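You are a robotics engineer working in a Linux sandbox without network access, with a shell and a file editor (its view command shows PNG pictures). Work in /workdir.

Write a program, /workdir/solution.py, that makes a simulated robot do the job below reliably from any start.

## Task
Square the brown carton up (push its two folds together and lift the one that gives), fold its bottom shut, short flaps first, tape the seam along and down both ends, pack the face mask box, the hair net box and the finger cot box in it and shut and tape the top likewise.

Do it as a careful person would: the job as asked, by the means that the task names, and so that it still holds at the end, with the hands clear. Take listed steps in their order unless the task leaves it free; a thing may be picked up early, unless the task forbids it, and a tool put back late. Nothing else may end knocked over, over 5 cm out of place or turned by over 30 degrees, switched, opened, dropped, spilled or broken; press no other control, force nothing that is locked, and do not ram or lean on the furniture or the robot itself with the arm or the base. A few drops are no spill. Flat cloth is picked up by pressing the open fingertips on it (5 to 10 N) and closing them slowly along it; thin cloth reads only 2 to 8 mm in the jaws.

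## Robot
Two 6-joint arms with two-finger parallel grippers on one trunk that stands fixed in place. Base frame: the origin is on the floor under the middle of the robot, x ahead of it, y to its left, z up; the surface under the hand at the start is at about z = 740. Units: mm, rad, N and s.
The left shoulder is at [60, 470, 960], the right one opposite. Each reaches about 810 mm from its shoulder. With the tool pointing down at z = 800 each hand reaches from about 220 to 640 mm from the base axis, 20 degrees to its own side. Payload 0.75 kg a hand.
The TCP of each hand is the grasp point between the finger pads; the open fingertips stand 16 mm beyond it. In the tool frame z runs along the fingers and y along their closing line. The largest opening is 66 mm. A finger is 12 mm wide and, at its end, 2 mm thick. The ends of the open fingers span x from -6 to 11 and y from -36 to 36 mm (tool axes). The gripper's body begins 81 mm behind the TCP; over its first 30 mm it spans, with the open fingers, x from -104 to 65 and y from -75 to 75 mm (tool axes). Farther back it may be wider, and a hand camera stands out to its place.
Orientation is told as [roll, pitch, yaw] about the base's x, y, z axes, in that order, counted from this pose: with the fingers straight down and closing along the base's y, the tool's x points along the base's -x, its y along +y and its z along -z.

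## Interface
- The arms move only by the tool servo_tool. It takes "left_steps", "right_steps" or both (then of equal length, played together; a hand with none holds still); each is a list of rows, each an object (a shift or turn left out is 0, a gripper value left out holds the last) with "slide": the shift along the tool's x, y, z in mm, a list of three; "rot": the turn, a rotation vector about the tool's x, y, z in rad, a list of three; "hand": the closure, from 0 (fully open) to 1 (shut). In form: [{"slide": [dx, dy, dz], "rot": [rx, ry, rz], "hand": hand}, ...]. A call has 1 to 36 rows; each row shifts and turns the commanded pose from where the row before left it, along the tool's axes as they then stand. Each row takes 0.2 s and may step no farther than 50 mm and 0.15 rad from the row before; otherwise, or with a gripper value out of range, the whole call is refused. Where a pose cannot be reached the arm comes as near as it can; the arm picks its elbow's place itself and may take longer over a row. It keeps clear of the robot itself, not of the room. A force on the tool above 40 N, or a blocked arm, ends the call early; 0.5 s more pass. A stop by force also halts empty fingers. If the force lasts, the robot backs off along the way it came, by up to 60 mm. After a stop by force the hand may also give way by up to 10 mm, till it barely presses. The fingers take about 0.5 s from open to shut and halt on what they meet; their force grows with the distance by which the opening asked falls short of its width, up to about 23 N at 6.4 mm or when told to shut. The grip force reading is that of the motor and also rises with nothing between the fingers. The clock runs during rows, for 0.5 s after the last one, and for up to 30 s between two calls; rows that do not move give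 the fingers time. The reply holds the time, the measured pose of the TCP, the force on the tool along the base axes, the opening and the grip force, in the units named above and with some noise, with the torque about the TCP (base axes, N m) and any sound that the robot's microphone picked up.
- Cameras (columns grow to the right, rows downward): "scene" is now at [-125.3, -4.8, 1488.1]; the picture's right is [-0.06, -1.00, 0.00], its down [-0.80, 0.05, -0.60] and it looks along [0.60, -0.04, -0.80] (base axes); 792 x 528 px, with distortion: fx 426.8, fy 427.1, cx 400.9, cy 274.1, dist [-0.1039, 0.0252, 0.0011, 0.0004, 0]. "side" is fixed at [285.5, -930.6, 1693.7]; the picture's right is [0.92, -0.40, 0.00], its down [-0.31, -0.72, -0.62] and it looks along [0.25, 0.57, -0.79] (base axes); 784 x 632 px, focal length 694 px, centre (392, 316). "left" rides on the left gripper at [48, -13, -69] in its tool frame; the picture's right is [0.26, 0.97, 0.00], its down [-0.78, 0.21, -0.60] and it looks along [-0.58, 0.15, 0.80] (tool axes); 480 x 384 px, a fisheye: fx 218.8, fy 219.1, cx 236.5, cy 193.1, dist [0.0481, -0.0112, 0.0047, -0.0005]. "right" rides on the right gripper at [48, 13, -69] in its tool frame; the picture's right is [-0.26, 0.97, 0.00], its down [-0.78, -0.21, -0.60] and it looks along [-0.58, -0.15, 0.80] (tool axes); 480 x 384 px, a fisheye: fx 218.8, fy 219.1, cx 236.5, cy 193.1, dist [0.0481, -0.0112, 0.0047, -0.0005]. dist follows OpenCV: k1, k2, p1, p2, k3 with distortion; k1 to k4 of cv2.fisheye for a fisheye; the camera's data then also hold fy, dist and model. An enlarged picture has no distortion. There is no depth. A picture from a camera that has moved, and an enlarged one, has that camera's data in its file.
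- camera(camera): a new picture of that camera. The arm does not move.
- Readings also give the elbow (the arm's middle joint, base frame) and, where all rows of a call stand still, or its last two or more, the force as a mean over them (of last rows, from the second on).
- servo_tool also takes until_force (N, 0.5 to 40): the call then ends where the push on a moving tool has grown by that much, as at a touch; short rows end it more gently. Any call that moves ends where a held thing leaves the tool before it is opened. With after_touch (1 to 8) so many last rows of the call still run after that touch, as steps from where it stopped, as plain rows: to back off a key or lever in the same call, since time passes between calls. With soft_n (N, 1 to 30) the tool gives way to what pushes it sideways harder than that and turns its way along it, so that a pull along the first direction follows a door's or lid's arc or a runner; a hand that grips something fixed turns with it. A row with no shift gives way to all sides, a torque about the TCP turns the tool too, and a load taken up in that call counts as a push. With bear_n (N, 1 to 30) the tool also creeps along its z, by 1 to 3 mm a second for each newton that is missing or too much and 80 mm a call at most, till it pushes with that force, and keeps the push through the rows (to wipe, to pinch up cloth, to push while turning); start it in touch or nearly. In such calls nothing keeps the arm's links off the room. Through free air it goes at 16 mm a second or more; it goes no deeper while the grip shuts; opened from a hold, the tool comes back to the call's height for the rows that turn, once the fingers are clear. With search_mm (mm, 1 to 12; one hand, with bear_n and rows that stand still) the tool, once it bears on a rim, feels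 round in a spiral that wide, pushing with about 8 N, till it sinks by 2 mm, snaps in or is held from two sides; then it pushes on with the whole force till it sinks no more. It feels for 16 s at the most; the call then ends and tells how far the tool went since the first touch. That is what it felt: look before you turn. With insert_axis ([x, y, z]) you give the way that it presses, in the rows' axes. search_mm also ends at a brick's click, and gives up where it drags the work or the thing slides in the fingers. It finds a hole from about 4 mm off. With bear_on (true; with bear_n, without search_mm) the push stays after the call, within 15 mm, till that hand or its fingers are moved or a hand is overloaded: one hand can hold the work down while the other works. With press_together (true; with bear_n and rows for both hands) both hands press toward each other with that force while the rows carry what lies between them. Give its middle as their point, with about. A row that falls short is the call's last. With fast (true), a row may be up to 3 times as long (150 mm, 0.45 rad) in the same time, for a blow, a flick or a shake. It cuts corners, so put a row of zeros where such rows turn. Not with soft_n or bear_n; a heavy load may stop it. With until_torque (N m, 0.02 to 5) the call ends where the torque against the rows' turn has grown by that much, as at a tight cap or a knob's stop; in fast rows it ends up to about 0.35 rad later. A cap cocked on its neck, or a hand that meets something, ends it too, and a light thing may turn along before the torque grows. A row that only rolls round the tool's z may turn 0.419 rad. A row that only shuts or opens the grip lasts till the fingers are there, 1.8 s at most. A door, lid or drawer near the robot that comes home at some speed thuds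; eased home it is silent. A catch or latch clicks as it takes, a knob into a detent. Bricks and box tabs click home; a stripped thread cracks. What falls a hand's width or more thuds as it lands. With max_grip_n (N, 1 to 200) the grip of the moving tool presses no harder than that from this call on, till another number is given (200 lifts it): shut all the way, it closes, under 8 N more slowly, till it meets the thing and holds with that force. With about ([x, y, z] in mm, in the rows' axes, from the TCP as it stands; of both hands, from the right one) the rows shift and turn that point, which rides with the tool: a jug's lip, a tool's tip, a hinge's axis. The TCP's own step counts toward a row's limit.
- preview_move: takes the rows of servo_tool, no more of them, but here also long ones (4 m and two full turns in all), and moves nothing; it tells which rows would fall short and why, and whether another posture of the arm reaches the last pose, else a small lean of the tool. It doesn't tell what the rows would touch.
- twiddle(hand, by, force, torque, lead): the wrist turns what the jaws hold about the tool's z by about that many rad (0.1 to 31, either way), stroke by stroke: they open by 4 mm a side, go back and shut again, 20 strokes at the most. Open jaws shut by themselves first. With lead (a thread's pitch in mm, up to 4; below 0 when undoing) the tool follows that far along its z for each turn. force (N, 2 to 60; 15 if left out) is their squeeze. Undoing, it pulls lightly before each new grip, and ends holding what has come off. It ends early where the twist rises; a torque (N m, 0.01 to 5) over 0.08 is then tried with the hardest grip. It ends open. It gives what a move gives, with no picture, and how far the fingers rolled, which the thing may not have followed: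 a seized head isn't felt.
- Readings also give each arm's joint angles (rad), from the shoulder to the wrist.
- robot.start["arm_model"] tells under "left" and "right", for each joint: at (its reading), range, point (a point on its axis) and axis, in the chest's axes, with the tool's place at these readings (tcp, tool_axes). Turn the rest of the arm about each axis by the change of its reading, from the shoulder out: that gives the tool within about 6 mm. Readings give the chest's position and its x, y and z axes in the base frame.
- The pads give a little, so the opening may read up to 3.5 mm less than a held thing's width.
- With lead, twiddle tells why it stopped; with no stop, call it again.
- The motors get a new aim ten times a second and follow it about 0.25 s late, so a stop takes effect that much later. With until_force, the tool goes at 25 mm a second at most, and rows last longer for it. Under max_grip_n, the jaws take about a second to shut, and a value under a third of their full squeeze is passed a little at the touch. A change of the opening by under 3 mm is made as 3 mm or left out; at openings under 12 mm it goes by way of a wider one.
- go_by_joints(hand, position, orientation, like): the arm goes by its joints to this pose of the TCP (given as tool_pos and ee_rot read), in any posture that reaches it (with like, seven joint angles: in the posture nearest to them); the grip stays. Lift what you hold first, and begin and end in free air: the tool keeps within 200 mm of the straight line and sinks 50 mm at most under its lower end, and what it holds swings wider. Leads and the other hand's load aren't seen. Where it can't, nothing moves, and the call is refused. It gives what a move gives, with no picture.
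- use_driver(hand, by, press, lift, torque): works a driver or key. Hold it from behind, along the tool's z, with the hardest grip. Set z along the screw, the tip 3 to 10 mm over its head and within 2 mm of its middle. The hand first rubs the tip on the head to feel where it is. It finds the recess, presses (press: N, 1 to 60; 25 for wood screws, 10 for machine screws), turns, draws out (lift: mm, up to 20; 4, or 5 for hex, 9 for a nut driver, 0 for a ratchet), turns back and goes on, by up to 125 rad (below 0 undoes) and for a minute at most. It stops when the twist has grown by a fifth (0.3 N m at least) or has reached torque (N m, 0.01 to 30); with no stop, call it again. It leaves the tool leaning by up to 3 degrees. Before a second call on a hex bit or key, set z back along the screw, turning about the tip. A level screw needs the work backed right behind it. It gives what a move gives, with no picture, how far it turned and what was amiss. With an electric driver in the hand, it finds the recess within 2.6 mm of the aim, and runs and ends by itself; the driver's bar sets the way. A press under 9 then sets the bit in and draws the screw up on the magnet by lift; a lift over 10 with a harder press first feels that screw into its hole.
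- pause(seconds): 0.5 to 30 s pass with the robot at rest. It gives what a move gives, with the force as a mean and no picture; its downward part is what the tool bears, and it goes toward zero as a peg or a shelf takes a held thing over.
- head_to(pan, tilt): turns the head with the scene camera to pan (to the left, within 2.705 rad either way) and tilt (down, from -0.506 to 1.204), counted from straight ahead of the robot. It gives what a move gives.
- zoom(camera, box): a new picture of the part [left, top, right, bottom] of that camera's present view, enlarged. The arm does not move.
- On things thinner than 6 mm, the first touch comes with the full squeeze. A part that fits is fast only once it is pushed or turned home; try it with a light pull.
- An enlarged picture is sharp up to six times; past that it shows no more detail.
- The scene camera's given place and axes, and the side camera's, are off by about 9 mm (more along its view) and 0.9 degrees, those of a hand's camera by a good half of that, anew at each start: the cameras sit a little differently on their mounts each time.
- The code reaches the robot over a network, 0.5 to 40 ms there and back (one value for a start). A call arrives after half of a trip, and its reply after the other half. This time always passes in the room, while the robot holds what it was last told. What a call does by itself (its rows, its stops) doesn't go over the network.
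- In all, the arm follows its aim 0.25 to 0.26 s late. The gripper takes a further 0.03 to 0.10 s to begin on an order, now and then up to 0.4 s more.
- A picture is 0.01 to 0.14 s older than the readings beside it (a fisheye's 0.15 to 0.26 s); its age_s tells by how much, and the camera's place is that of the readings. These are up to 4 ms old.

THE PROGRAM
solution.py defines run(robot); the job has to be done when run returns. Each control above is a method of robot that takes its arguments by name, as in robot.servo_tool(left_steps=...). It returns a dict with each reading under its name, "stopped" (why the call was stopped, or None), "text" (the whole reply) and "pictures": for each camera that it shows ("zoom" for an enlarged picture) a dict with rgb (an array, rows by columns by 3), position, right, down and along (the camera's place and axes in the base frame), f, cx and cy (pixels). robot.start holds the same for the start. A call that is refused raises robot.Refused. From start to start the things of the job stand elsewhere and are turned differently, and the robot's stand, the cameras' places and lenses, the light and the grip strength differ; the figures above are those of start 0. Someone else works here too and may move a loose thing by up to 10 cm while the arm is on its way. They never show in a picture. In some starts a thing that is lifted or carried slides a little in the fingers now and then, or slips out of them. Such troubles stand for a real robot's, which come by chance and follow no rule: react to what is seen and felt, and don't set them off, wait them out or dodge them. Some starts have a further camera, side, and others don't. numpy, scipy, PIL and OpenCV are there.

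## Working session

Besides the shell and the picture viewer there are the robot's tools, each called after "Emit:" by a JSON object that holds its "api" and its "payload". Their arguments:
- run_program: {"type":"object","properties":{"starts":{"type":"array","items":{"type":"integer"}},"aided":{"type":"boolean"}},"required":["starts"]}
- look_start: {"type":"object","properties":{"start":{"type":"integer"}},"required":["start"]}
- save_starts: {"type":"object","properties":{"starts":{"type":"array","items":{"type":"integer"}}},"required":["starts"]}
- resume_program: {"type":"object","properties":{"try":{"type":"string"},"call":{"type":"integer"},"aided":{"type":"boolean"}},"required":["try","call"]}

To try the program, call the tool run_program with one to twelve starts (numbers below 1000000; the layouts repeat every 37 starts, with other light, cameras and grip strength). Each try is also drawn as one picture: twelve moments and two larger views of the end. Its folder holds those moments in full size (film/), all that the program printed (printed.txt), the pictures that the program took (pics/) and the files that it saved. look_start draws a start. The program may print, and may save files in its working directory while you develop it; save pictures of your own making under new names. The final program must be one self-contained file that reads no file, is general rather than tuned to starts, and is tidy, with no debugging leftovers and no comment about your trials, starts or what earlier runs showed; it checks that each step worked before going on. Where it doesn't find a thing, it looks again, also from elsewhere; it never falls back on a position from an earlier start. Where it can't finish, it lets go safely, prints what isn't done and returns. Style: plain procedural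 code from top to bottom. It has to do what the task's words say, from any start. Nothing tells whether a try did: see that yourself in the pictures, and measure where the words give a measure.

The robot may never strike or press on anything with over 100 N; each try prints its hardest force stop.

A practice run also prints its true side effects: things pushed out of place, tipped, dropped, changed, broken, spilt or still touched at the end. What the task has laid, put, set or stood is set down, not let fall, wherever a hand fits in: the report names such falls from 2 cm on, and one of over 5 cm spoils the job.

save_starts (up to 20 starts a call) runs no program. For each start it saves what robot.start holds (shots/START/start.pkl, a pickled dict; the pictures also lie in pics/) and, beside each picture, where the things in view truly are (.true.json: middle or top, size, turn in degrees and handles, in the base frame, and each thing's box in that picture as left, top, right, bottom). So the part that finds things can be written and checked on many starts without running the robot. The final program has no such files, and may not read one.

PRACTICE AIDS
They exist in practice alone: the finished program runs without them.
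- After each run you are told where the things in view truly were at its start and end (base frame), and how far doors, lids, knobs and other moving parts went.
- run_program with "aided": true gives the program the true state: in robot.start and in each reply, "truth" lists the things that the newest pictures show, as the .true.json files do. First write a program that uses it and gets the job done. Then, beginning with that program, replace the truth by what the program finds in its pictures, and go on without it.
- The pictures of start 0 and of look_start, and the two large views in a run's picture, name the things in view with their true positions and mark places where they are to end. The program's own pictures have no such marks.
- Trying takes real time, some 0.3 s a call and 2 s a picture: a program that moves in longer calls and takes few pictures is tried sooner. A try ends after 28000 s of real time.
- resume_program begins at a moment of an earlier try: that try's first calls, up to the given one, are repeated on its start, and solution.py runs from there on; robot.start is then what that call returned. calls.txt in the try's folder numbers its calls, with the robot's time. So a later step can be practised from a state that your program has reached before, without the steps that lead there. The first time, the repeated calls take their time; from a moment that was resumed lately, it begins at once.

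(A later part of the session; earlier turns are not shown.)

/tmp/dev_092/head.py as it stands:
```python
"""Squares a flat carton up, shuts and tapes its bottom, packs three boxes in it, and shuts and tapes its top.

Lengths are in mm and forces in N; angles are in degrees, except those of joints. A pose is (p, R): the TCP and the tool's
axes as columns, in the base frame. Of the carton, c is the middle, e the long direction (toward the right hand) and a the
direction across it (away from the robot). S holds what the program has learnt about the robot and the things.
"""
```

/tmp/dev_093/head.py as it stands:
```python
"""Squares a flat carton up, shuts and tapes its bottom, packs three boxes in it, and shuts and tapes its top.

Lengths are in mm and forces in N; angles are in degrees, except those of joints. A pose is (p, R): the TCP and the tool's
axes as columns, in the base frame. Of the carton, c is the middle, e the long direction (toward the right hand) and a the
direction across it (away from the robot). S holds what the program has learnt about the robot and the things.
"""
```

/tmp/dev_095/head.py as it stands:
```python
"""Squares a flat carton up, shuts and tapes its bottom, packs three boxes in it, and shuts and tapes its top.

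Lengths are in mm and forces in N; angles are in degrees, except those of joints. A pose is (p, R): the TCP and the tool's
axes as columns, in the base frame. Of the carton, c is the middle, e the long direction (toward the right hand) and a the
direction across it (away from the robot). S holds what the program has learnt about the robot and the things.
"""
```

```bash
sed -n 900,1400p /tmp/final.py
```

```text
    x = locate('carton', lambda x: lying_solids(*x[:3]) + S['head']['along'] * x[3], card_in, (depth,), (0,), most=most, **options)
    c, e = vec(*x[:2], TABLE), heading(x[2])
    if new:
        across = np.outer(np.r_[60:130:4, -130:-60:4], np.cross(Z, e))[:, None]
        slots = [sampled(S['picture'], S['picture']['light'], c + Z * 12 + across + np.outer(np.arange(-20, 21) + s, e)) for s in (-35, 35)]
        dips = [np.mean(np.median(slot, 1) - slot.min(1)) for slot in slots]
        if dips[1] > dips[0]:
            S['place']['carton'] = x[:3] + Z * 180
            return find_flat(**options)
    S['things']['carton'] = upright(c, e, (207, 137, 14))
    return c, e


def find_tube():
    """The middle and the long direction of the lying tube, and the angle of its short walls to the table."""
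    x = locate('carton', lambda x: lying_solids(*x), card_in, (8, 12), (85, 42))
    c, e = vec(*x[:2], TABLE + 3.5 + 85 * sin(x[3])), heading(x[2])
    S['things']['carton'] = upright(c, e, (125 + 85 * abs(cos(x[3])), 137, 90))
    return c, e, x[3]


def find_standing(z, flaps, **options):
    """The middle and the long direction of the standing carton, the angle between its walls, and how far its flaps are folded."""
    x = locate('carton', lambda x: standing_solids(z, *x), card_in, (5, 8, 8, 4, 4), (88, *flaps), most=0.5, **options)
    return vec(*x[:2], z), heading(x[2]), x[3], x[4:]


def lying_gun(place):
    """The hub and the axes of the gun as it lies on its side plate; they point to the nose, away from the roller and up."""
    return vec(*place[:2], TABLE + 29), level(heading(place[2]))


def standing_gun(place):
    """The hub and the axes of the gun as it may stand after a fall, on its roll and the end of its handle."""
    return vec(*place[:2], TABLE + 55), level(heading(place[2])) @ turn(Y, -22) @ turn(X, -90)


def gun_blocks(place):
    hub, u, v = lying_gun(place)[0], heading(place[2]), heading(place[2] + 90)
    return {'gun': upright(hub, u, (52, 52, 27)), 'gun handle': upright(hub - u * 120 - v * 27, u, (67, 12, 17)),
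            'gun nose': upright(hub + u * 85 - v * 42, u, (32, 27, 27))}


def find_gun(most=0.6, **options):
    """The hub of the lying gun and the direction from its handle to its nose."""
    x = locate('tape gun', lambda x: gun_solids(*lying_gun(x)), gun_in, covers=lambda x: gun_covers(*lying_gun(x))[:1], most=most, **options)
    S['things'].update(gun_blocks(x))
    return lying_gun(x)[0], heading(x[2])


def find_box(name, **options):
    """The middle and the long direction of a box; one that has fallen may lie higher and tilted."""
    spread = (12, 8, 8) if name in S['fallen'] else (1, 0.5, 0.5)
    x = locate(name + ' box', lambda x: [corners(box_block(name, *x))], lambda pic: box_in(pic, name), spread, (4, 0, 0), most=0.5, **options)
    S['things'][name] = box_block(name, *x)
    return S['things'][name][0], heading(x[2])


def find_things():
    """Notes where the gun, the boxes and their tray are."""
    find_gun()
    boxes = [find_box(name) for name in BOXES]
    x = np.r_[np.mean([b[0] for b in boxes], 0)[:2], azimuth(boxes[1][1])]
    pic = look(around([corners(tray_block(*x))], 50))
    fitted, _, bad = fit(pic, tray_in(pic), lambda x: drawn(pic, [corners(tray_block(*x))]), x, (25, 25, 8), (48, 24, 12, 6))
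    S['things']['tray'] = tray_block(*(fitted if bad < 0.5 else x))
    S['things'].pop('clutter', None)


def hovering(at, find, hover, hand=None, free=HANDS, within=7):
    """Brings the hands over a thing that was just found, again if it has been moved meanwhile. A named hand's camera has the last word."""
    for _ in range(5):
        hover(*at)
        before, stood, at = at, np.hstack(list(S['q'].values())), find(free=free, hand=hand)
        if np.linalg.norm(at[0] - before[0]) + 100 * np.linalg.norm(at[1] - before[1]) < (20 if hand else within):
            if np.any(stood != np.hstack(list(S['q'].values()))):
                hover(*before)
            return at if hand else before
    raise Failed('a thing does not stay where it is')


# ---------------------------------------------------------------- calibration

def camera_error(view, x):
    """How a camera must be moved to see the flat carton where it was taken to lie, given the errors x of robot and carton."""
    hand, q, pic, flat, batch = view
    shift, R = x[:3], rotm(np.radians(x[3:6]))
    if hand:
        mount, bias = x[6:30].reshape(2, 2, 6)[HANDS.index(hand)]
        shift, R = hand_camera_error(hand, q, pic, mount, np.radians(bias))
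    dx, dy, yaw = x[30 + 3 * batch:][:3]
    back, arm = turn(Z, -yaw), pic['position'] - vec(*flat[:2], 0)
    return np.r_[back @ (arm + shift - vec(dx, dy, 0)) - arm, np.degrees(rotv(back @ R))]


def adjust(views):
    """Finds the scene camera's error, and each arm's camera error and joint offsets, that explain all views of the flat carton."""
    spread = np.r_[[7.5] * 3, [0.5] * 3, np.tile([4, 4, 6] + [0.35] * 3 + [0.8] * 3 + [2.5] * 3, 2), np.tile([30, 30, 5], views[-1][4] + 1)]
    x = spread * 0
    for reaches, leeway in (((48, 24, 12, 6), 20), ((12, 6, 3), 8), ((3,), 8)):
        sightings = []
        for view in views:
            pic, solids = developed(view[2]), lying_solids(*view[3])
            seen, weight, bad = fit(pic, card_in(pic), lambda d: drawn(moved(pic, d), solids), camera_error(view, x),
                                    np.repeat((leeway, leeway / 5), 3), reaches)
            doubt = np.linalg.inv(weight + np.eye(6) * 1e-4) + np.diag([0.3] * 3 + [0.005] * 3)
            if bad < 0.3:
                sightings.append((view, seen, np.linalg.cholesky(np.linalg.inv(doubt)).T))
        counts = [sum(s[0][0] == eye for s in sightings) for eye in (None, *HANDS)]
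        if np.less(counts, (1, 3, 3)).any():
            return None

        def misfit(x):
            off = np.array([weight @ (camera_error(view, x) - seen) for view, seen, weight in sightings])
            size = (off * off).sum(1, keepdims=True) / 4 + 1e-9
            return np.r_[x / spread / 2, (off * np.sqrt(np.log1p(size) / size)).ravel()]

        x = least_squares(misfit, x, x_scale=spread, ftol=1e-4).x
    return x


def survey(views):
    """Adds views of the flat carton from all three cameras to the earlier ones, and calibrates arms and cameras by them."""
    for _ in range(3):
        c, e = find_flat()
        flat, batch = S['place']['carton'], views[-1][4] + 1 if views else 0
        new = [(None, None, moved(bare(look(around(lying_solids(*flat), 30))), -S['scene']), flat, batch)]
        for h in HANDS:
            for q in viewpoints(h, c, 7):
                travel(h, q, grip=66, rest=3, pace=0.12)
                pic = hand_view(h)
                new.append((h, joints(h) - S['bias'][h], pic, flat, batch))
            park(h)
        c2, e2 = find_flat()
        x = adjust(views + new) if np.linalg.norm(c2 - c) + 200 * np.linalg.norm(e2 - e) < 5 else None
        if x is not None:
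            views += new
            S['scene'] = x[:6]
            for h, (mount, bias) in zip(HANDS, x[6:30].reshape(2, 2, 6)):
                S['q'][h] = S['q'][h] + np.radians(bias) - S['bias'][h]
                S['mount'][h], S['bias'][h] = mount, np.radians(bias)
            return
    raise Failed('the cameras cannot be calibrated')


# ---------------------------------------------------------------- choosing where to work

def place_change(a, b):
    """The shift and the shorter turn, in degrees, from one place on the table to another."""
    return vec(b[0] - a[0], b[1] - a[1], (b[2] - a[2] + 180) % 360 - 180)


def footprint(c, e, half):
    """Points on the table along the sides of an oblong, as balls without size."""
    rim = vec(*[(i, j, 0) for t in np.linspace(-1, 1, 15) for s in (-1, 1) for i, j in ((t, s), (s, t))]) * (*half, 0)
    return np.column_stack([vec(*c[:2], TABLE + 9) + rim @ level(e).T, np.zeros(len(rim))])


def room_for(c, e, half):
    """How far an oblong on the table stays from the other things on it."""
    return gap_to(footprint(c, e, half), [(p, A, h + Z * 30) for name, (p, A, h) in S['things'].items() if name not in ('carton', *FIXED)])


def map_table():
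    """Notes which spots belong to the table's top, which is paler than the floor beyond its edges."""
    pic = look(WHOLE_TABLE)
    S['table'] = cv2.medianBlur(np.uint8(sampled(pic, pic['light'], table_grid(np.arange(0, 900, 5), np.arange(-900, 600, 5))) > 0.56), 7)


def on_table(points):
    cells = np.int32((vec(*points)[:, :2] + (-8, 900)) / 5)
    return bool(S['table'][tuple(np.clip(cells, 0, np.subtract(S['table'].shape, 1)).T)].all())


def best_of(places, cost, merit):
    """The place with the highest merit, which is 1 at most, less its cost."""
    best = (-99, None)
    for place in sorted(places, key=cost):
        if 1 - cost(place) <= best[0]:
            break
        value = 1
        for part in merit(place):
            value = min(value, part)
            if value - cost(place) <= best[0]:
                break
        best = max(best, (value - cost(place), place), key=lambda b: b[0])
    return best[1]


def work_place():
    """Where the standing carton is within both arms' reach, on the table and clear of the tray."""
    def cost(place):
        return (((vec(*place) - (365, -195, -65)) / (110, 90, 14)) ** 2).sum()

    def merit(place):
        c, e = vec(*place[:2], UPRIGHT), heading(place[2])
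        yield 1 if on_table([c - X * 62]) else -9
        yield (room_for(c, e, (128, 93)) + 4) / 24
        yield ease('left', [squeeze('left', lean(-e, 82), c + Z * 24, e, gap) for gap in (0, 14)], 0)[0]

    x, y, yaw = best_of([(x, y, yaw) for x in range(325, 470, 10) for y in range(-275, -130, 10) for yaw in range(-74, -55, 3)], cost, merit)
    return vec(x, y, 0), heading(yaw)


def squaring_place(flat, c2, e2):
    """Where the flat carton is best squared up, which may be where it lies, and how far it is to slide along as it opens."""
    def cost(place):
        away = np.linalg.norm(place_change(flat, place) * (1, 1, 3))
        return (((vec(*place) - (385, -200, -85, 65)) / (350, 250, 70, 120)) ** 2).sum() + (away > 0) * (0.12 + away / 2000)

    def merit(place):
        c, e = vec(*place[:2], TABLE), heading(place[2])
        fold, shift, tube = c - e * 205, place[3], c + e * (place[3] - 85) + Z * 88.5
        yield 1 if on_table([c + e * s - X * 45 for s in (-170, 170)]) and c[0] - 137 * abs(e[1]) - 205 * abs(e[0]) > 190 else -9
        yield (room_for(c, e, (207, 137)) + 12) / 24
        yield ease('left', squaring_poses('left', fold, e, shift), 0)[0]
        yield ease('right', squaring_poses('right', fold, e, shift)[:2], 0)[0]
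        yield ease('right', squaring_poses('right', fold, e, shift)[2:], 66)[0]
        yield ease('left', creasing_poses(tube, e), 0)[0]
        for h in HANDS:
            yield best_roll(h, standing_rolls(h), standing_stations(tube, e, 86, c2, e2)[::2])[0]

    places = [tuple(flat)] + [(x, y, yaw) for x in range(330, 530, 20) for y in range(-330, -90, 15) for yaw in range(-112, -55, 8)]
    best = best_of([(*place, shift) for place in places for shift in (65, 85, 105)], cost, merit)
    return best[:3], best[3]


# ---------------------------------------------------------------- squaring up and standing

def drag_way(start, goal):
    """Places through which the flat carton can slide to its goal without meeting anything."""
    goal = start + place_change(start, goal)

    def room(a, b):
        return min(room_for(x, heading(x[2]), (207, 137)) for x in np.linspace(a, b, 12)[1:])

    rng = np.random.default_rng(0)
    ways = [[goal]] + [[start + (goal - start) * rng.random() + rng.normal(0, 1, 3) * (45, 45, 12), goal] for _ in range(120)]
    enough = min(15, room(start, start), room(goal, goal))
    return max(ways, key=lambda way: min(enough, *map(room, [start] + way, way)) - np.abs(np.diff([start] + way, axis=0) * (1, 1, 3)).sum() / 100 - len(way))


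def pressing(hand, spot, place, z, facing):
    """The pose with the fingertips z above a spot of the flat carton; the hand is turned as it would be with the carton at facing."""
    p, far = (vec(*x[:2], TABLE + z) + level(heading(x[2])) @ vec(*spot, 0) for x in (place, facing))
    return tip(p, lean(homeward(hand, far), np.interp(math.hypot(far[0] - 60, far[1] - 470), (630, 750), (0, 40)) * (hand == 'left')))


def drag(goal):
    """Slides the flat carton toward a place under the right fingertips; or, if it is near, turns it under those of both hands."""
    def on(hand, x, z):
        return pressing(hand, spots[hand], x, z, x if turning else S['place']['carton'])

    def play(places, z, **options):
        move(**{h: [on(h, x, z) for x in places] for h in spots}, **options)

    def comfort(spot):
        ends = [here + np.clip(change, -most, most) * t for t in (0, 1)]
        return min(0.4, *(ease('left', [pressing('left', spot, x, z, x) for z in (70, 8)], 0)[0] for x in ends)) + abs(spot[0]) / 1000

    here, most = S['place']['carton'], vec(15, 15, 35)
    change = place_change(here, goal)
    turning = np.linalg.norm(change[:2]) < max(12, 2 * abs(change[2])) and abs(change[2]) > 2.5
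    spots = {'left': max(((-180, 0), (-160, 100), (-90, 110), (-160, -100)), key=comfort), 'right': (130, 0)} if turning else {'right': (15, 0)}
    hovering((vec(*here[:2], TABLE), heading(here[2])), find_flat, lambda c, e: [travel(h, on(h, S['place']['carton'], 60), grip=0) for h in spots])
    start = S['place']['carton']
    way = [start + np.clip(change, -most, most)] if turning else drag_way(start, vec(*goal[:2], start[2]))
    play([start], 22)
    play([start], 8, step=5, rest=1, push={h: -Z * 5 for h in spots})
    for x, x2 in zip([start] + way, way):
        lead = {h: unit(on(h, x2, 0)[0] - on(h, x, 0)[0]) * 2 - Z * 5 for h in spots}
        play([x], 8, push=lead)
        play(np.linspace(x, x2, 6), 8, step=12, spin=0.06, rest=2)
    play(way[-1:], 16, rest=1, push={h: NOTHING for h in spots})
    play(way[-1:], 70)
    S['place']['carton'], S['things']['carton'] = way[-1], upright((*way[-1][:2], TABLE), heading(way[-1][2]), (207, 137, 14))
    park(*spots)


def lay_out(c2, e2):
    """Slides the flat carton till it lies well for squaring up; returns how far it is to slide along as it opens."""
    for _ in range(10):
        find_flat()
        goal, shift = squaring_place(S['place']['carton'], c2, e2)
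        if np.abs(place_change(S['place']['carton'], goal) / (6, 6, 2.5)).max() < 1:
            break
        drag(goal)
    return shift


def slant(e, deg):
    """Tool axes with the fingers pointing down and, by deg, toward e; the jaws close along e."""
    return frame(e * sin(deg) - Z * cos(deg), x=np.cross(e, Z))


def stopping(fold, e, s, z, deg):
    """The left hand's pose with its shut fingertips s beyond the left fold and z above the table.
    Near the boxes it swings toward its shoulder, which takes the gripper's body away from them."""
    swing = np.interp(gap_to(vec((*(fold - e * 110 + Z * 20), 0)), [S['things'][name] for name in BOXES]), (15, 45), (17, 0))
    return tip(fold + e * (s - 2 - 6 * sin(swing)) + Z * z, slant(turn(Z, swing) @ e, deg))


def hooking(fold, e, s, z, half=33):
    """The right hand's pose with its outer fingertip, half from the TCP, s beyond the left fold and z above the table."""
    R = slant(e, -10)
    return tip(fold + e * s + Z * z, R, (2.5, half * np.sign(R[:, 1] @ e), 16))


def squaring_poses(hand, fold, e, shift):
    """The outermost poses of a hand in squaring up, from where it hovers."""
    if hand == 'left':
        sliding = ((-40, 1, 28), (-6, 1, 39), (-6, 1, 45), (-20, 3, 39), (-30, 8, 32), (-28, 50, 40), (-60, 100, 40))
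        return [stopping(fold, e, -12, z, 24) for z in (45, 1)] + [stopping(fold, e, shift + s, z, deg) for s, z, deg in sliding]
    return [hooking(fold, e, *s) for s in ((428, 45, 0), (428, 0, 0), (418, 11), (shift + 160, 155))]


def touch_table(hand, at):
    """Lowers shut fingertips on the table; returns how much higher than reckoned they stand."""
    go(hand, shifted(at, Z * 8))
    go(hand, shifted(at, -Z * 2), step=4, rest=2, push=-Z * 4)
    p, R = pose(hand)
    go(hand, shifted(at, Z * 35), push=NOTHING)
    return min((p + R @ vec(x, y, 16))[2] for x in (-3.5, 8.5) for y in (-2, 2)) - TABLE


def square_up(shift, height, newtons):
    """Pushes the folds together, lifts the right one till the tube stands square, and keeps hold of it there."""
    def hover(c, e):
        for h in HANDS:
            enter(h, squaring_poses(h, c - e * 205, e, shift), grip=0)

    def stop(s, z, deg=24):
        return stopping(fold, e, s, z, deg)

    def hook(s, z):
        return hooking(fold, e, s, z + lift)

    def strut(deg, newtons):
        return {'left': e * (newtons * cos(deg) + 1) - Z * 2, 'right': -newtons * (e * cos(deg) + Z * sin(deg))}

    def check(most):
        if abs((lag('left') - lag('right')) @ e - snug) > most:
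            back = [shifted(hook(s, 28), lag('left') * (-1, -1, 0)) for s in (412, 440)]
            move([aim('left')], back, step=12, push={h: NOTHING for h in HANDS})
            move([shifted(aim('left'), Z * 60 - e * 10)], [shifted(aim('right'), Z * 60)])
            raise Failed('the carton does not open')

    c, e = hovering(find_flat(), find_flat, hover)
    fold = c - e * 205
    lift = touch_table('right', hooking(fold, e, 428, 0, 0))
    move([stop(-14, 25)], [hook(424, 35)], grip={'right': 66})
    move([stop(-12, 5)], [hook(422, 15)], step=8)
    move([stop(-10, 1)], [hook(420, height)], step=3, rest=1, push={'left': -Z * 2})
    move([stop(0, 1)], [hook(412, height)], step=3, rest=1)
    z = height
    for _ in range(8):
        high = z - lag('right')[2] - height
        if abs(high) < 0.8:
            break
        z -= np.clip(high * 0.7, -1.5, 1.5)
        go('right', hook(412, z), rest=1)
    move([stop(0, 1)], [hook(410, z)], rest=2, push=strut(0, newtons))
    snug = np.clip((lag('left') - lag('right')) @ e, -10, 10)
    move([stop(0, 1)], [hook(410, 26)], step=4, rest=2)
    last = vec(7, 0, 24)
    for *now, newtons in ((20, 0, 24, 13), (35, 0, 24, 9), (60, shift - 35, 28, 2), (75, shift, 39, 2), (93, shift, 45, 2)):
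        check(22 + now[0] / 6)
        way = np.linspace(last, now, 4)[1:]
        move([stop(s - 2 * (d > 35), 1.5, t) for d, s, t in way], [hook(s + 240 + 170 * cos(d), 4.5 + 170 * sin(d)) for d, s, t in way],
             step=10, push=strut(now[0], newtons))
        last = now
    go('right', aim('right'), rest=1, push=strut(93, 13)['right'])
    go('left', *[stop(shift - s, z, deg) for s, z, deg in ((16, 3, 38), (28, 8, 32), (28, 50, 40), (60, 100, 40))], step=20, push=NOTHING)
    for angles, newtons in (((105,), 6), ((112, 118), 3), ((105, 94), 4)):
        go('right', *[hook(shift + 240 + 170 * cos(d), 4.5 + 170 * sin(d)) for d in angles], step=10, push=-Z * newtons - e)
    go('right', aim('right'), rest=1, push=-Z * 14)
    return fold + e * (shift + 120) + Z * 88.5, e


def creasing(c, e, deg, off):
    """The left hand's pose with its fingertips off the lying tube's left bottom flap, when that is folded in by deg."""
    a = np.cross(Z, e)
    out, swing = -e * cos(deg) - a * sin(deg), np.interp(deg, (0, 45, 90), (0, 10, 35))
    return tip(c - e * 121.75 - a * 47 + (e * sin(deg) - a * cos(deg)) * 68 + out * off + Z * 15, lean(-e * cos(swing) - a * sin(swing), 75))


def creasing_poses(c, e):
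    return [creasing(c, e, *s) for s in ((0, 40), (45, 4), (90, 4))]


def lock_square(c, e):
    """Creases the left bottom flap of the lying tube inward, which keeps the tube from falling flat again."""
    a = np.cross(Z, e)
    S['things']['carton'], S['place']['carton'] = upright(c, e, (128, 137, 90)), vec(*c[:2], azimuth(e))
    enter('left', creasing_poses(c, e))
    go('left', creasing(c, e, 0, 15))
    go('left', *[creasing(c, e, d, 4) for d in (0, 15, 30, 45)], step=15, push=(e + a) * 2.5)
    go('left', *[creasing(c, e, d, 4) for d in (60, 75, 90)], step=12, rest=2, push=a * 4.5)
    go('left', *[creasing(c, e, d, 10) for d in (70, 50, 25, 0)], creasing(c, e, 0, 40), step=25, push=NOTHING)
    go('right', shifted(aim('right'), Z * 30), step=8, push=NOTHING)
    go('right', shifted(aim('right'), Z * 40 + e * 60))


def squeeze(hand, R, p, e, gap):
    """The pose with a hand's fingertips gap away from its end wall, on the line through p along e."""
    d = e * SIDE[hand]
    return tip(p - d * (123.5 + gap), R, (2.5 + np.clip(R[:, 0] @ d * 30, -6, 6), 0, 16))


def turning_stations(p, e, p2, e2, height):
    """The squeezed line's point and direction, the share of the turn done and the fingers' gap, from before lifting to after setting down."""
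    up, up2 = vec(*p[:2], height), vec(*p2[:2], height)
    return [(p, e, 0, 35)] + [(up + (up2 - up) * t, unit(e + (e2 - e) * t), t, 0) for t in np.linspace(0, 1, 13)] + [(p2, e2, 1, 14)]


def best_roll(hand, rolls, stations):
    """The ease and the first joint angles of the best of a hand's rolls, and that roll; a roll gives the tool's axes along the turn."""
    best = (-99,)
    for roll in rolls:
        if best[0] < 1:
            tried = ease(hand, [squeeze(hand, roll(e, t), p, e, gap) for p, e, t, gap in stations])
            best = best if tried[0] <= best[0] else (*tried, roll)
    return best


def turn_over(rolls, stations):
    """Squeezes the end walls, turns the carton in the air and sets it down."""
    def play(stations, newtons=None, **options):
        way = {h: [squeeze(h, chosen[h](e, t), p, e, gap) for p, e, t, gap in stations] for h in HANDS}
        move(**way, push=None if newtons is None else {h: stations[-1][1] * SIDE[h] * newtons for h in HANDS}, **options)

    (p, e, *_), *air, (p2, e2, *_) = stations
    chosen = {}
    for h in HANDS:
        _, q, chosen[h] = best_roll(h, rolls[h], stations)
        if q is None:
            raise Failed('the %s arm cannot turn the carton here' % h)
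        travel(h, q)
    play([(p, e, 0, 12)])
    settle(*HANDS)
    play([(p, e, 0, 0)], step=5, rest=1)
    play([(p, e, 0, 0)], 9, rest=2)
    play(air[:1], step=15)
    for k in (1, 5, 9):
        play(air[k:k + 4], 9, step=15, spin=0.1)
    held = (lag('left') - lag('right')) @ e2 > -18
    play([(p2 + Z * 25, e2, 1, 0)], step=15)
    play([(p2 - Z * 2, e2, 1, 0)], step=6, rest=1)
    play([(p2 - Z * 2, e2, 1, 3)], 0, rest=2)
    play([(p2 + Z * up, e2, 1, gap) for up, gap in ((5, 14), (40, 20), (70, 32))], step=10)
    if not held:
        raise Failed('the carton was not held between the hands')


def standing_rolls(hand):
    firsts = (90, 60) if hand == 'left' else (90, 60, 30, 0, -20)
    return [lambda e, t, first=first: turn(e, first - 90 * t) @ lean(-e * SIDE[hand], 90) for first in firsts]


def standing_stations(c, e, shear, c2, e2):
    return turning_stations(c + Z * 40 + e * 40 * cos(shear), e, vec(*c2[:2], BOTTOM_UP) + np.cross(Z, e2) * 40, e2, 955)


def stand_up():
    """Stands the lying tube on its top flaps at the work place."""
    c2, e2 = S['work']
    withdraw(*HANDS)
    c, e, shear = find_tube()
    if shear < 65:
        raise Failed('the carton does not stay square')
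    move([aim('left')], [aim('right')], grip={'left': 60, 'right': 60})
    turn_over({h: standing_rolls(h) for h in HANDS}, standing_stations(c, e, shear, c2, e2))
    S['things']['carton'], S['place']['carton'] = upright(vec(*c2[:2], BOTTOM_UP), e2, (126, 90, 137)), vec(*c2[:2], azimuth(e2))


# ---------------------------------------------------------------- shutting one end

def on_flap(c, e, n, deg, r, off=0):
    """A point on the flap of the wall that faces n, folded in by deg: r from its crease and off above its middle plane."""
    crease = c + n * 121.75 + Z * 47 if abs(n @ e) > 0.5 else c + n * 86.75 + Z * 51
    return crease + (Z * cos(deg) - n * sin(deg)) * r + (n * cos(deg) + Z * sin(deg)) * off


def swing_flap(hand, place, n, angles, newtons, most):
    """Pushes the flap of the wall that faces n through the angles, with more force where the hand lags behind."""
    for first, deg in zip(angles, angles[1:]):
        way = -n * cos(deg) - Z * sin(deg)
        go(hand, *[place(d) for d in np.linspace(first, deg, 3)], step=10, rest=1, push=way * newtons)
        for _ in range(4):
            behind = (aim(hand)[0] - pose(hand)[0]) @ way
            if behind < 5 or newtons >= most:
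                break
            newtons = min(most, newtons + 0.25 * behind)
            go(hand, aim(hand), rest=1, push=way * newtons)
        newtons += 0.25 * min(behind, 0)
        if behind > 15:
            raise Failed('a flap does not fold')


def pinch_flap(hand):
    jaws(hand, 0, max_grip_n=200)
```

```bash
sed -n 1400,1780p /tmp/final.py
```

```text
    jaws(hand, 0, max_grip_n=200)
    if width(hand) < 1.3:
        raise Failed('a flap was missed')


def caging(c, e, h, tilt=0, opening=3.5):
    """The right hand astride the back flap, its inner fingertip h above the crease."""
    a, M = np.cross(Z, e), turn(e, tilt)
    return in_line('right', on_flap(c, e, a, 0, 0) + e * 62 + M @ (Z * h - a * (opening / 2 - 1.75)), M @ -a)


def fold_short_flaps(c, e, creased):
    """Folds both short flaps and leans the back flap over them. Ends with the right hand holding the back flap."""
    a = np.cross(Z, e)
    S['things']['carton'] = upright(c, e, (126, 90, 137))

    def right(deg, off):
        return tip(on_flap(c, e, e, deg, np.interp(deg, (0, 45), (62, 70)), off) - a * 52, turn(e, -22) @ lean(e, np.interp(deg, (0, 90), (30, 0))))

    def left(deg, off, across=-8):
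        return reaching('left', on_flap(c, e, -e, deg, 56 + 8 * (across > 0), off) + a * across, 50)

    pinch = tip(on_flap(c, e, -a, 0, 61) - e * 60, lean(-e, 40))
    travel('left', backed(pinch, 70), grip=30)
    travel('right', shifted(right(0, 40), Z * 30), grip=0)
    go('left', backed(pinch, 40))
    settle('left')
    go('left', pinch, step=10, rest=1)
    pinch_flap('left')
    go('right', right(0, 15))
    swing_flap('right', lambda deg: right(deg, 5), e, (0, 20, 50, 80, 108), 4, 9)
    go('right', *[right(d, 8) for d in (85, 65, 45)], step=20, push=NOTHING)
    go('right', (vec(*right(45, 8)[0][:2], caging(c, e, 102)[0][2]), lean(e, 0)), caging(c, e, 102), grip=30)
    settle('right')
    go('right', caging(c, e, 58), step=12, rest=1)
    pinch_flap('right')
    jaws('left', 40)
    go('left', backed(pinch, 80))
    if not creased:
        go('left', left(0, 45, 0), left(0, 30, 50), left(0, 15, 50), grip=0)
        swing_flap('left', lambda deg: left(deg, 5, 50), -e, (0, 20, 50, 78), 3.5, 9)
        go('left', *[left(d, 8, 50) for d in (60, 40, 25)], step=20, push=NOTHING)
    go('left', shifted(left(30, 25), Z * 30 * creased), grip=16)
    go('left', left(30, 10))
    go('left', *[left(d, 4) for d in np.linspace(40, 92, 7)], step=12, rest=2, push=-Z * 6)
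    go('right', caging(c, e, 58, 0, 24), grip=30, rest=2)
    go('right', caging(c, e, -6, 0, 24), step=8, rest=2, push=-Z * 4)
    go('right', *[caging(c, e, -6, t, 24) for t in np.linspace(7, 56, 8)], spin=0.07, rest=1, push=-Z * 6)
    go('left', left(80, 8), left(80, 15), shifted(left(80, 15), Z * 20), step=10, push=NOTHING)
    go('left', shifted(left(80, 15), Z * 90 - e * 120))


def fold_long_flaps(c, e):
    """Brings the back flap down, then the front flap. Ends with the left fingers pressing on both."""
    a = np.cross(Z, e)

    def nip(deg, out=0):
        return tip(on_flap(c, e, a, deg, 62) - e * (101 + out), frame(e, x=a * sin(deg) - Z * cos(deg)))

    def leaving(r):
        return in_line('right', on_flap(c, e, a, 43, r, -4) + e * 62, turn(e, 36) @ -a)

    def press(deg, off):
        return tip(on_flap(c, e, a, deg, 54, off) + e * 5, lean(-a, 0))

    def front(deg, off):
        return reaching('left', on_flap(c + slid, e, -a, deg, np.interp(deg, (40, 90), (70, 62)), off) + a * 31 - e * 72, 50)

    travel('left', nip(43, 70), grip=44)
    go('left', nip(43, 35))
    settle('left')
    go('left', nip(43), step=10, rest=1)
    pinch_flap('left')
    go('right', leaving(10), step=8, spin=0.08, push=NOTHING, grip=40)
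    go('right', leaving(60), leaving(120), step=15)
    go('left', *[nip(d) for d in (50, 60, 70, 78)], spin=0.08, rest=2)
    S['things']['carton'] = upright(c, e, (126, 90, 80))
    S['things']['flap'] = upright(c - a * 87 + Z * 94, e, (120, 10, 46))
    travel('right', shifted(press(80, 10), Z * 70))
    go('right', press(80, 15))
    settle('right')
    go('right', press(80, 2), step=6, rest=1, push=-Z * 5)
    jaws('left', 10)
    go('left', nip(78, 40), step=10)
    go('right', press(90, 2), step=6, rest=1, push=-Z * 17)
    slid = (pose('right')[0] - aim('right')[0]) * vec(1, 1, 0)
    go('left', nip(60, 80))
    travel('left', shifted(front(0, 28), Z * 30 - e * 100), grip=60)
    go('left', shifted(front(0, 28), Z * 30 - e * 75), front(0, 28))
    go('left', front(0, 6), step=10)
    swing_flap('left', lambda deg: front(deg, 2), -a, (0, 12, 30, 50, 70, 86), 6.5, 13)
    go('left', front(90, 2), rest=2, push=-Z * 16)
    go('right', shifted(press(90, 2), Z * 60), step=10, push=NOTHING)
    del S['things']['flap']
    S['things']['carton'] = upright(vec(*c[:2], TABLE), e, (126, 90, c[2] + 55 - TABLE))


# ---------------------------------------------------------------- the tape gun

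ROLLER, BALANCE, PIVOT, SPOT = vec(105, -57, 0), vec(-60, -12, 0), vec(0, 0, 8), vec(-110, -27, 1)
HANGING = vec(-128, -27, 1, -44, 0, 0)
GUN = vec(*[(29 * cos(d), 29 * sin(d), 0, 32) for d in range(0, 360, 60)], (60, -40, 0, 34), (105, -50, 0, 30), (-70, -27, 0, 19), (-170, -27, 0, 19))


def gun_in_hand(grip):
    """The gun's hub and axes in the tool's frame. A grip is the spot of the handle under the pads,
    the fingers' angle to the handle, and two angles of play."""
    axes = lean(-X, 90 - grip[3]).T @ turn(Z, grip[4]) @ turn(X, grip[5])
    return PIVOT - axes @ grip[:3], axes


def hold_gun(grip):
    hub, axes = gun_in_hand(grip)
    S['grip'], S['load']['right'], S['point']['right'] = grip, (0.45, hub + axes @ BALANCE), hub + axes @ ROLLER
    S['carried'], S['held']['right'] = 'tape gun', np.column_stack([hub + GUN[:, :3] @ axes.T, GUN[:, 3]])


def find_held_gun():
    """Measures how the gun sits in the right hand."""
    def placed(grip):
        hub, axes = gun_in_hand(grip)
        return p + R @ hub, R @ axes

    p, R = pose('right')
    pic, tried = look(around(gun_solids(*placed(S['grip'])), 50)), []
    for deg in (0, -12, 12, -26, 26):
        tried.append(fit(pic, gun_in(pic), lambda x: drawn(pic, gun_solids(*placed(x))), S['grip'] * (1, 0, 1, 1, 0, 0) + (0, -27, 0, deg, 0, 0),
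                         (10, 4, 4, 6, 1.2, 2), (48, 24, 12, 6, 3), lambda x: drawn(pic, gun_covers(*placed(x)))))
        if tried[-1][2] < 0.4:
            break
    grip, _, bad = min(tried, key=lambda t: t[2])
    if bad > 0.6:
        raise Failed('the tape gun cannot be seen in the hand')
    hold_gun(grip)


def over_gun(place, spot=SPOT, dip=0, tilt=5, slid=0):
    """The hand's pose, leaning back by tilt, when the gun points down by dip and its nose has slid back on the table."""
    hub, axes = lying_gun(place)
    nose = vec(117, 0, TABLE - hub[2])
    return tip(hub + axes @ (nose - X * slid + turn(Y, dip) @ (spot - nose)), lean(-heading(place[2]), tilt), PIVOT)


def raising(place):
    """The poses that raise the lying gun till it hangs nose down."""
    way = [over_gun(place, SPOT, dip, 5 + dip * 0.3, 1.2 * min(dip, 45)) for dip in (0, 15, 30, 45, 60, 75)]
    return way + [(way[-1][0] + Z * 50, R) for R in (way[-1][1], lean(-heading(place[2]), 52))]


def laying(place, grip):
    """The poses that stand the hanging gun on its nose and lower it on its side."""
    def at(dip, up=0):
        return shifted(over_gun(place, grip[:3], dip, 90 - dip - np.interp(dip, (0, 72), (88, grip[3]))), Z * up)

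    return [at(82, 80), at(72, 25)] + [at(dip) for dip in (72, 58, 45, 30, 15, 5)] + [at(0, -2)]


def gun_room(place):
    """Whether a place is on the table, and how far the gun would be from the other things there, as a merit."""
    hub, axes = lying_gun(place)
    yield 1 if on_table([hub + axes @ vec(*p, 0) for p in ((-110, -50), (0, -80), (120, -90), (60, 60))]) else -9
    B = np.column_stack([hub + GUN[:, :3] @ axes.T, GUN[:, 3]])
    yield gap_to(B, [block for name, block in S['things'].items() if 'gun' not in name and name != 'table']) / 25


def gun_ground(place, poses):
    """The nearest place to which the gun can slide from the given one, and where the arm is at ease in poses(ground)."""
    def cost(ground):
        return np.linalg.norm(place_change(place, ground) * (1, 1.3, 2.5)) / 600

    def merit(ground):
        yield from gun_room(ground)
        yield slack('right', poses(ground))[0] / 0.2
        yield 1 + min(0, slack('right', [over_gun(x) for x in np.linspace(place, ground, 7)])[0]) * 50
        yield 1 + min(min(gun_room(x)) for x in np.linspace(place, ground, 7)) - min(0, *gun_room(place))

    grounds = [vec(*place) + (x, y, yaw) for x in range(-150, 181, 30) for y in range(-180, 121, 30) for yaw in range(-165, 166, 15)]
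    ground = best_of(grounds, cost, merit)
    return ground


def tip_gun():
    """Looks how the fallen gun lies; if it stands on its roll, takes its handle and tips it back on its side plate."""
    try:
        return find_gun(0.45, free=['right'])
    except Failed:
        x = locate('tape gun', lambda x: gun_solids(*standing_gun(x)), gun_in, covers=lambda x: gun_covers(*standing_gun(x)), free=['right'], most=0.5)
    (hub, axes), u = standing_gun(x), heading(x[2])
    edge = vec(*hub[:2], TABLE) - axes[:, 2] * 25
    S['things'].update({name: upright(hub, u, (60, 30, 55)) for name in gun_blocks(x)})
    way = [(edge + turn(u, deg) @ (hub + axes @ SPOT - edge), turn(u, deg) @ lean(-u, 15)) for deg in (0, 25, 50)]
    enter('right', [backed(way[0], 90)] + way, grip=66, rest=2)
    settle('right')
    go('right', way[0], step=10)
    jaws('right', 0, max_grip_n=200)
    go('right', *way[1:], spin=0.06)
    jaws('right', 66)
    go('right', backed(way[-1], 80), step=8)
    park('right')


def grip_gun():
    """Grips the handle of the lying gun lightly from above; returns where the gun lies."""
    def hover(hub, u):
        enter('right', [backed(over_gun(S['place']['tape gun']), mm) for mm in (90, 0)], grip=56, rest=2)

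    for _ in range(3):
        hovering(find_gun(free=['right']), find_gun, hover, 'right', ['right'])
        place = S['place']['tape gun']
        go('right', backed(over_gun(place), 45))
        settle('right')
        go('right', over_gun(place), step=10, rest=1)
        settle('right')
        jaws('right', 0, max_grip_n=8)
        if 15 < width('right') < 28:
            for name in gun_blocks(place):
                del S['things'][name]
            S.setdefault('home', place)
            return place
        leave_gun(place)
    raise Failed('the tape gun was missed')


def slide_gun(start, goal, spot=SPOT):
    """Slides the gripped gun along the table."""
    change = place_change(start, goal)
    if np.abs(change).max() > 1:
        way = [shifted(over_gun(start + change * t, spot), Z * 3) for t in np.linspace(0, 1, 7)]
        go('right', *way, over_gun(goal, spot), step=12, spin=0.06, rest=2, grip=0, max_grip_n=200)


def leave_gun(place):
    jaws('right', 56)
    go('right', backed(aim('right'), 90), step=15)
    S['things'].update(gun_blocks(place))
    S['place']['tape gun'] = vec(*place)


def take_gun():
    """Lifts the gun by its handle so lightly that it swings nose down, then grips it hard."""
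    place = grip_gun()
    ground = gun_ground(place, raising)
    slide_gun(place, ground)
    if np.abs(ground - place).max() > 1:
        leave_gun(ground)
        ground = grip_gun()
    way = raising(ground)
    hold_gun(vec(*SPOT, 40, 0, 0))
    go('right', *way[1:-2], step=12)
    hold_gun(HANGING)
    go('right', *way[-2:], step=12, spin=0.06, rest=2)
    jaws('right', 0, max_grip_n=200)
    find_held_gun()


def put_gun(place):
    """Lays the gun on its side and slides it to a place, again if a look shows that it doesn't lie there."""
    ground = gun_ground(place, lambda ground: laying(ground, S['grip']))
    enter('right', laying(ground, S['grip']), pace=0.06, rest=2)
    find_held_gun()
    way = laying(ground, S['grip'])
    go('right', *way[:2], step=20, spin=0.08)
    go('right', way[2], step=6)
    unload('right')
    go('right', *way[3:-1], step=12, spin=0.08)
    go('right', way[-1], step=5, rest=2)
    slide_gun(ground, place, S['grip'][:3])
    for _ in range(3):
        leave_gun(place)
        park('right')
        find_gun()
        if np.linalg.norm(place_change(S['place']['tape gun'], place) * (1, 1, 2)) < 25:
            return
        slide_gun(grip_gun(), place)
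    leave_gun(place)


# ---------------------------------------------------------------- taping

def gun_at(c, e, s, h, dip):
    """The right hand's pose with the roller s along the seam and h above it, the handle leaning ahead by dip."""
    u, w = -Z * cos(dip) - e * sin(dip), np.cross(Z, e)
    G = np.column_stack([u, np.cross(w, u), w])
    hub, axes = gun_in_hand(S['grip'])
    return c + e * s + w * (S['aside'] - 3 * cos(dip)) + Z * (52.75 + h) - G @ (ROLLER + axes.T @ hub), G @ axes.T


def carry_gun(c, e, *stations, step=25):
    go('right', *[gun_at(c, e, *s) for s in stations], step=step, spin=0.08, rest=2)


def stroke(c, e, start, end, dip, push, rips):
    """Rolls tape from start to end; again, harder and a little to either side, until it is heard to rip off the roll."""
    way, off, aside = unit(end - start), -unit(vec(push @ e, push[2])) * 26, S['aside']
    for more, shift in ((1, 0), (1.2, -8), (1.2, 8), (1.4, 0), (1.3, -20), (1.3, 20)):
        S['aside'], S['heard'] = np.clip(aside + shift, -22, 22), []
        go('right', gun_at(c, e, *(start + off), dip), step=12, rest=1)
        settle('right', within=3)
        go('right', gun_at(c, e, *start, dip), step=6, rest=2, push=push * more)
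        go('right', gun_at(c, e, *end, dip), step=4, rest=1)
        last = end + way * np.clip(lag('right') @ (e * way[0] + Z * way[1]), 0, 20)
        go('right', gun_at(c, e, *last, dip), step=4, rest=1)
        laid = ' '.join(S['heard']).count('rip')
        go('right', gun_at(c, e, *(last + off), dip), step=8, push=NOTHING)
        if laid >= rips:
            return
    S['aside'] = aside
    raise Failed('the tape does not stick')


def brace(c, e):
    """Presses the left fingertips on the back flap, clear of the gun's way, so that the carton doesn't slide."""
    a = np.cross(Z, e)
    at = tip(c - e * 80 + a * 65 + Z * 55, lean(-e * cos(40) + a * sin(40), 52))
    travel('left', shifted(at, Z * 30), grip=24)
    settle('left')
    go('left', at, step=6, rest=2, push=-Z * 21)


def back_up(c, e):
    """Stands the left fingertips against the left wall, so that the carton doesn't give way to a push on the right one."""
    at = tip(c - e * 123 + Z * 22, lean(-e, 65))
    travel('left', shifted(at, -e * 35), grip=64)
    settle('left')
    go('left', at, step=6, rest=1)


def let_up():
    go('left', shifted(aim('left'), Z * 35), step=8, push=NOTHING)


def tack(c, e):
    """Joins the long flaps by a short strip, so that the left hand can leave the seam."""
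    enter('right', [gun_at(c, e, *s) for s in ((200, 70, 25), (-35, 55, 45), (95, 4, 45))], pace=0.06)
    carry_gun(c, e, (-35, 55, 45))
    find_held_gun()
    stroke(c, e, vec(-40, 4), vec(85, 4), 45, -Z * 5, 3)
    S['tacked'] = True


def lay_strip(c, e):
    """Lays one strip up the left wall, along the seam and down the right wall."""
    enter('right', [gun_at(c, e, *s) for s in ((60, 130, 30), (-100, 70, 0), (-165, -30, -8))], pace=0.06, rest=2)
    find_held_gun()
    let_up()
    brace(c, e)
    carry_gun(c, e, (-100, 70, 0), (-165, 45, -8), (-165, -34, -8), step=20)
    stroke(c, e, vec(-124, -33), vec(-124, 3), -8, e * 9, 2)
    carry_gun(c, e, (-155, 0, -8), (-150, 34, 0), step=12)
    stroke(c, e, vec(-104, 11), vec(118, 11), 10, -Z * 5, 6)
    carry_gun(c, e, (130, 42, 30), (145, 42, 84), step=20)
    let_up()
    back_up(c, e)
    find_held_gun()
    carry_gun(c, e, (160, 25, 84), step=12)
    stroke(c, e, vec(133, -6), vec(133, -42), 84, -e * 10, 2)
    carry_gun(c, e, (240, -10, 50), (260, 40, 20), step=20)
    go('left', backed(aim('left'), 50), step=12)


def tape_seen(pic, start, along, across, length):
    """Whether a picture shows tape all along a line on the carton: its tint differs from that of the card on either side."""
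    P = start + np.arange(4, length, 2)[:, None, None] * along + np.arange(-64, 65, 2)[:, None] * across
    colour = cv2.blur(np.log(sampled(pic, pic['smooth'], P) + 5), (1, 7))
    colour -= 0.7 * colour.mean(2, keepdims=True)
    middle, sides = np.median(colour[:, 25:40], 1), [np.median(colour[:, k:k + 10], 1) for k in (0, 55)]
    unlike = np.min([np.linalg.norm(middle - side, axis=1) for side in sides], axis=0)
    return unlike.min() > 0.04


def is_taped(z):
    """Looks whether tape lies along the seam and down both end walls."""
    park(*HANDS)
    c, e, _, _ = find_standing(z, [90] * 4)
    a, top = np.cross(Z, e), c + Z * 53
    seen = [tape_seen(look(corners(upright(top, e, (130, 95, 5)))), top - e * 120, e, a, 236)]
    for h in HANDS:
        n = -e * SIDE[h]
        travel(h, tip(top + n * 225 + Z * 50, lean(n, 55)), grip=66, rest=3)
        seen.append(tape_seen(hand_look(h), top + n * 123.5 - Z * 4, -Z, a, 46))
    return all(seen)
```

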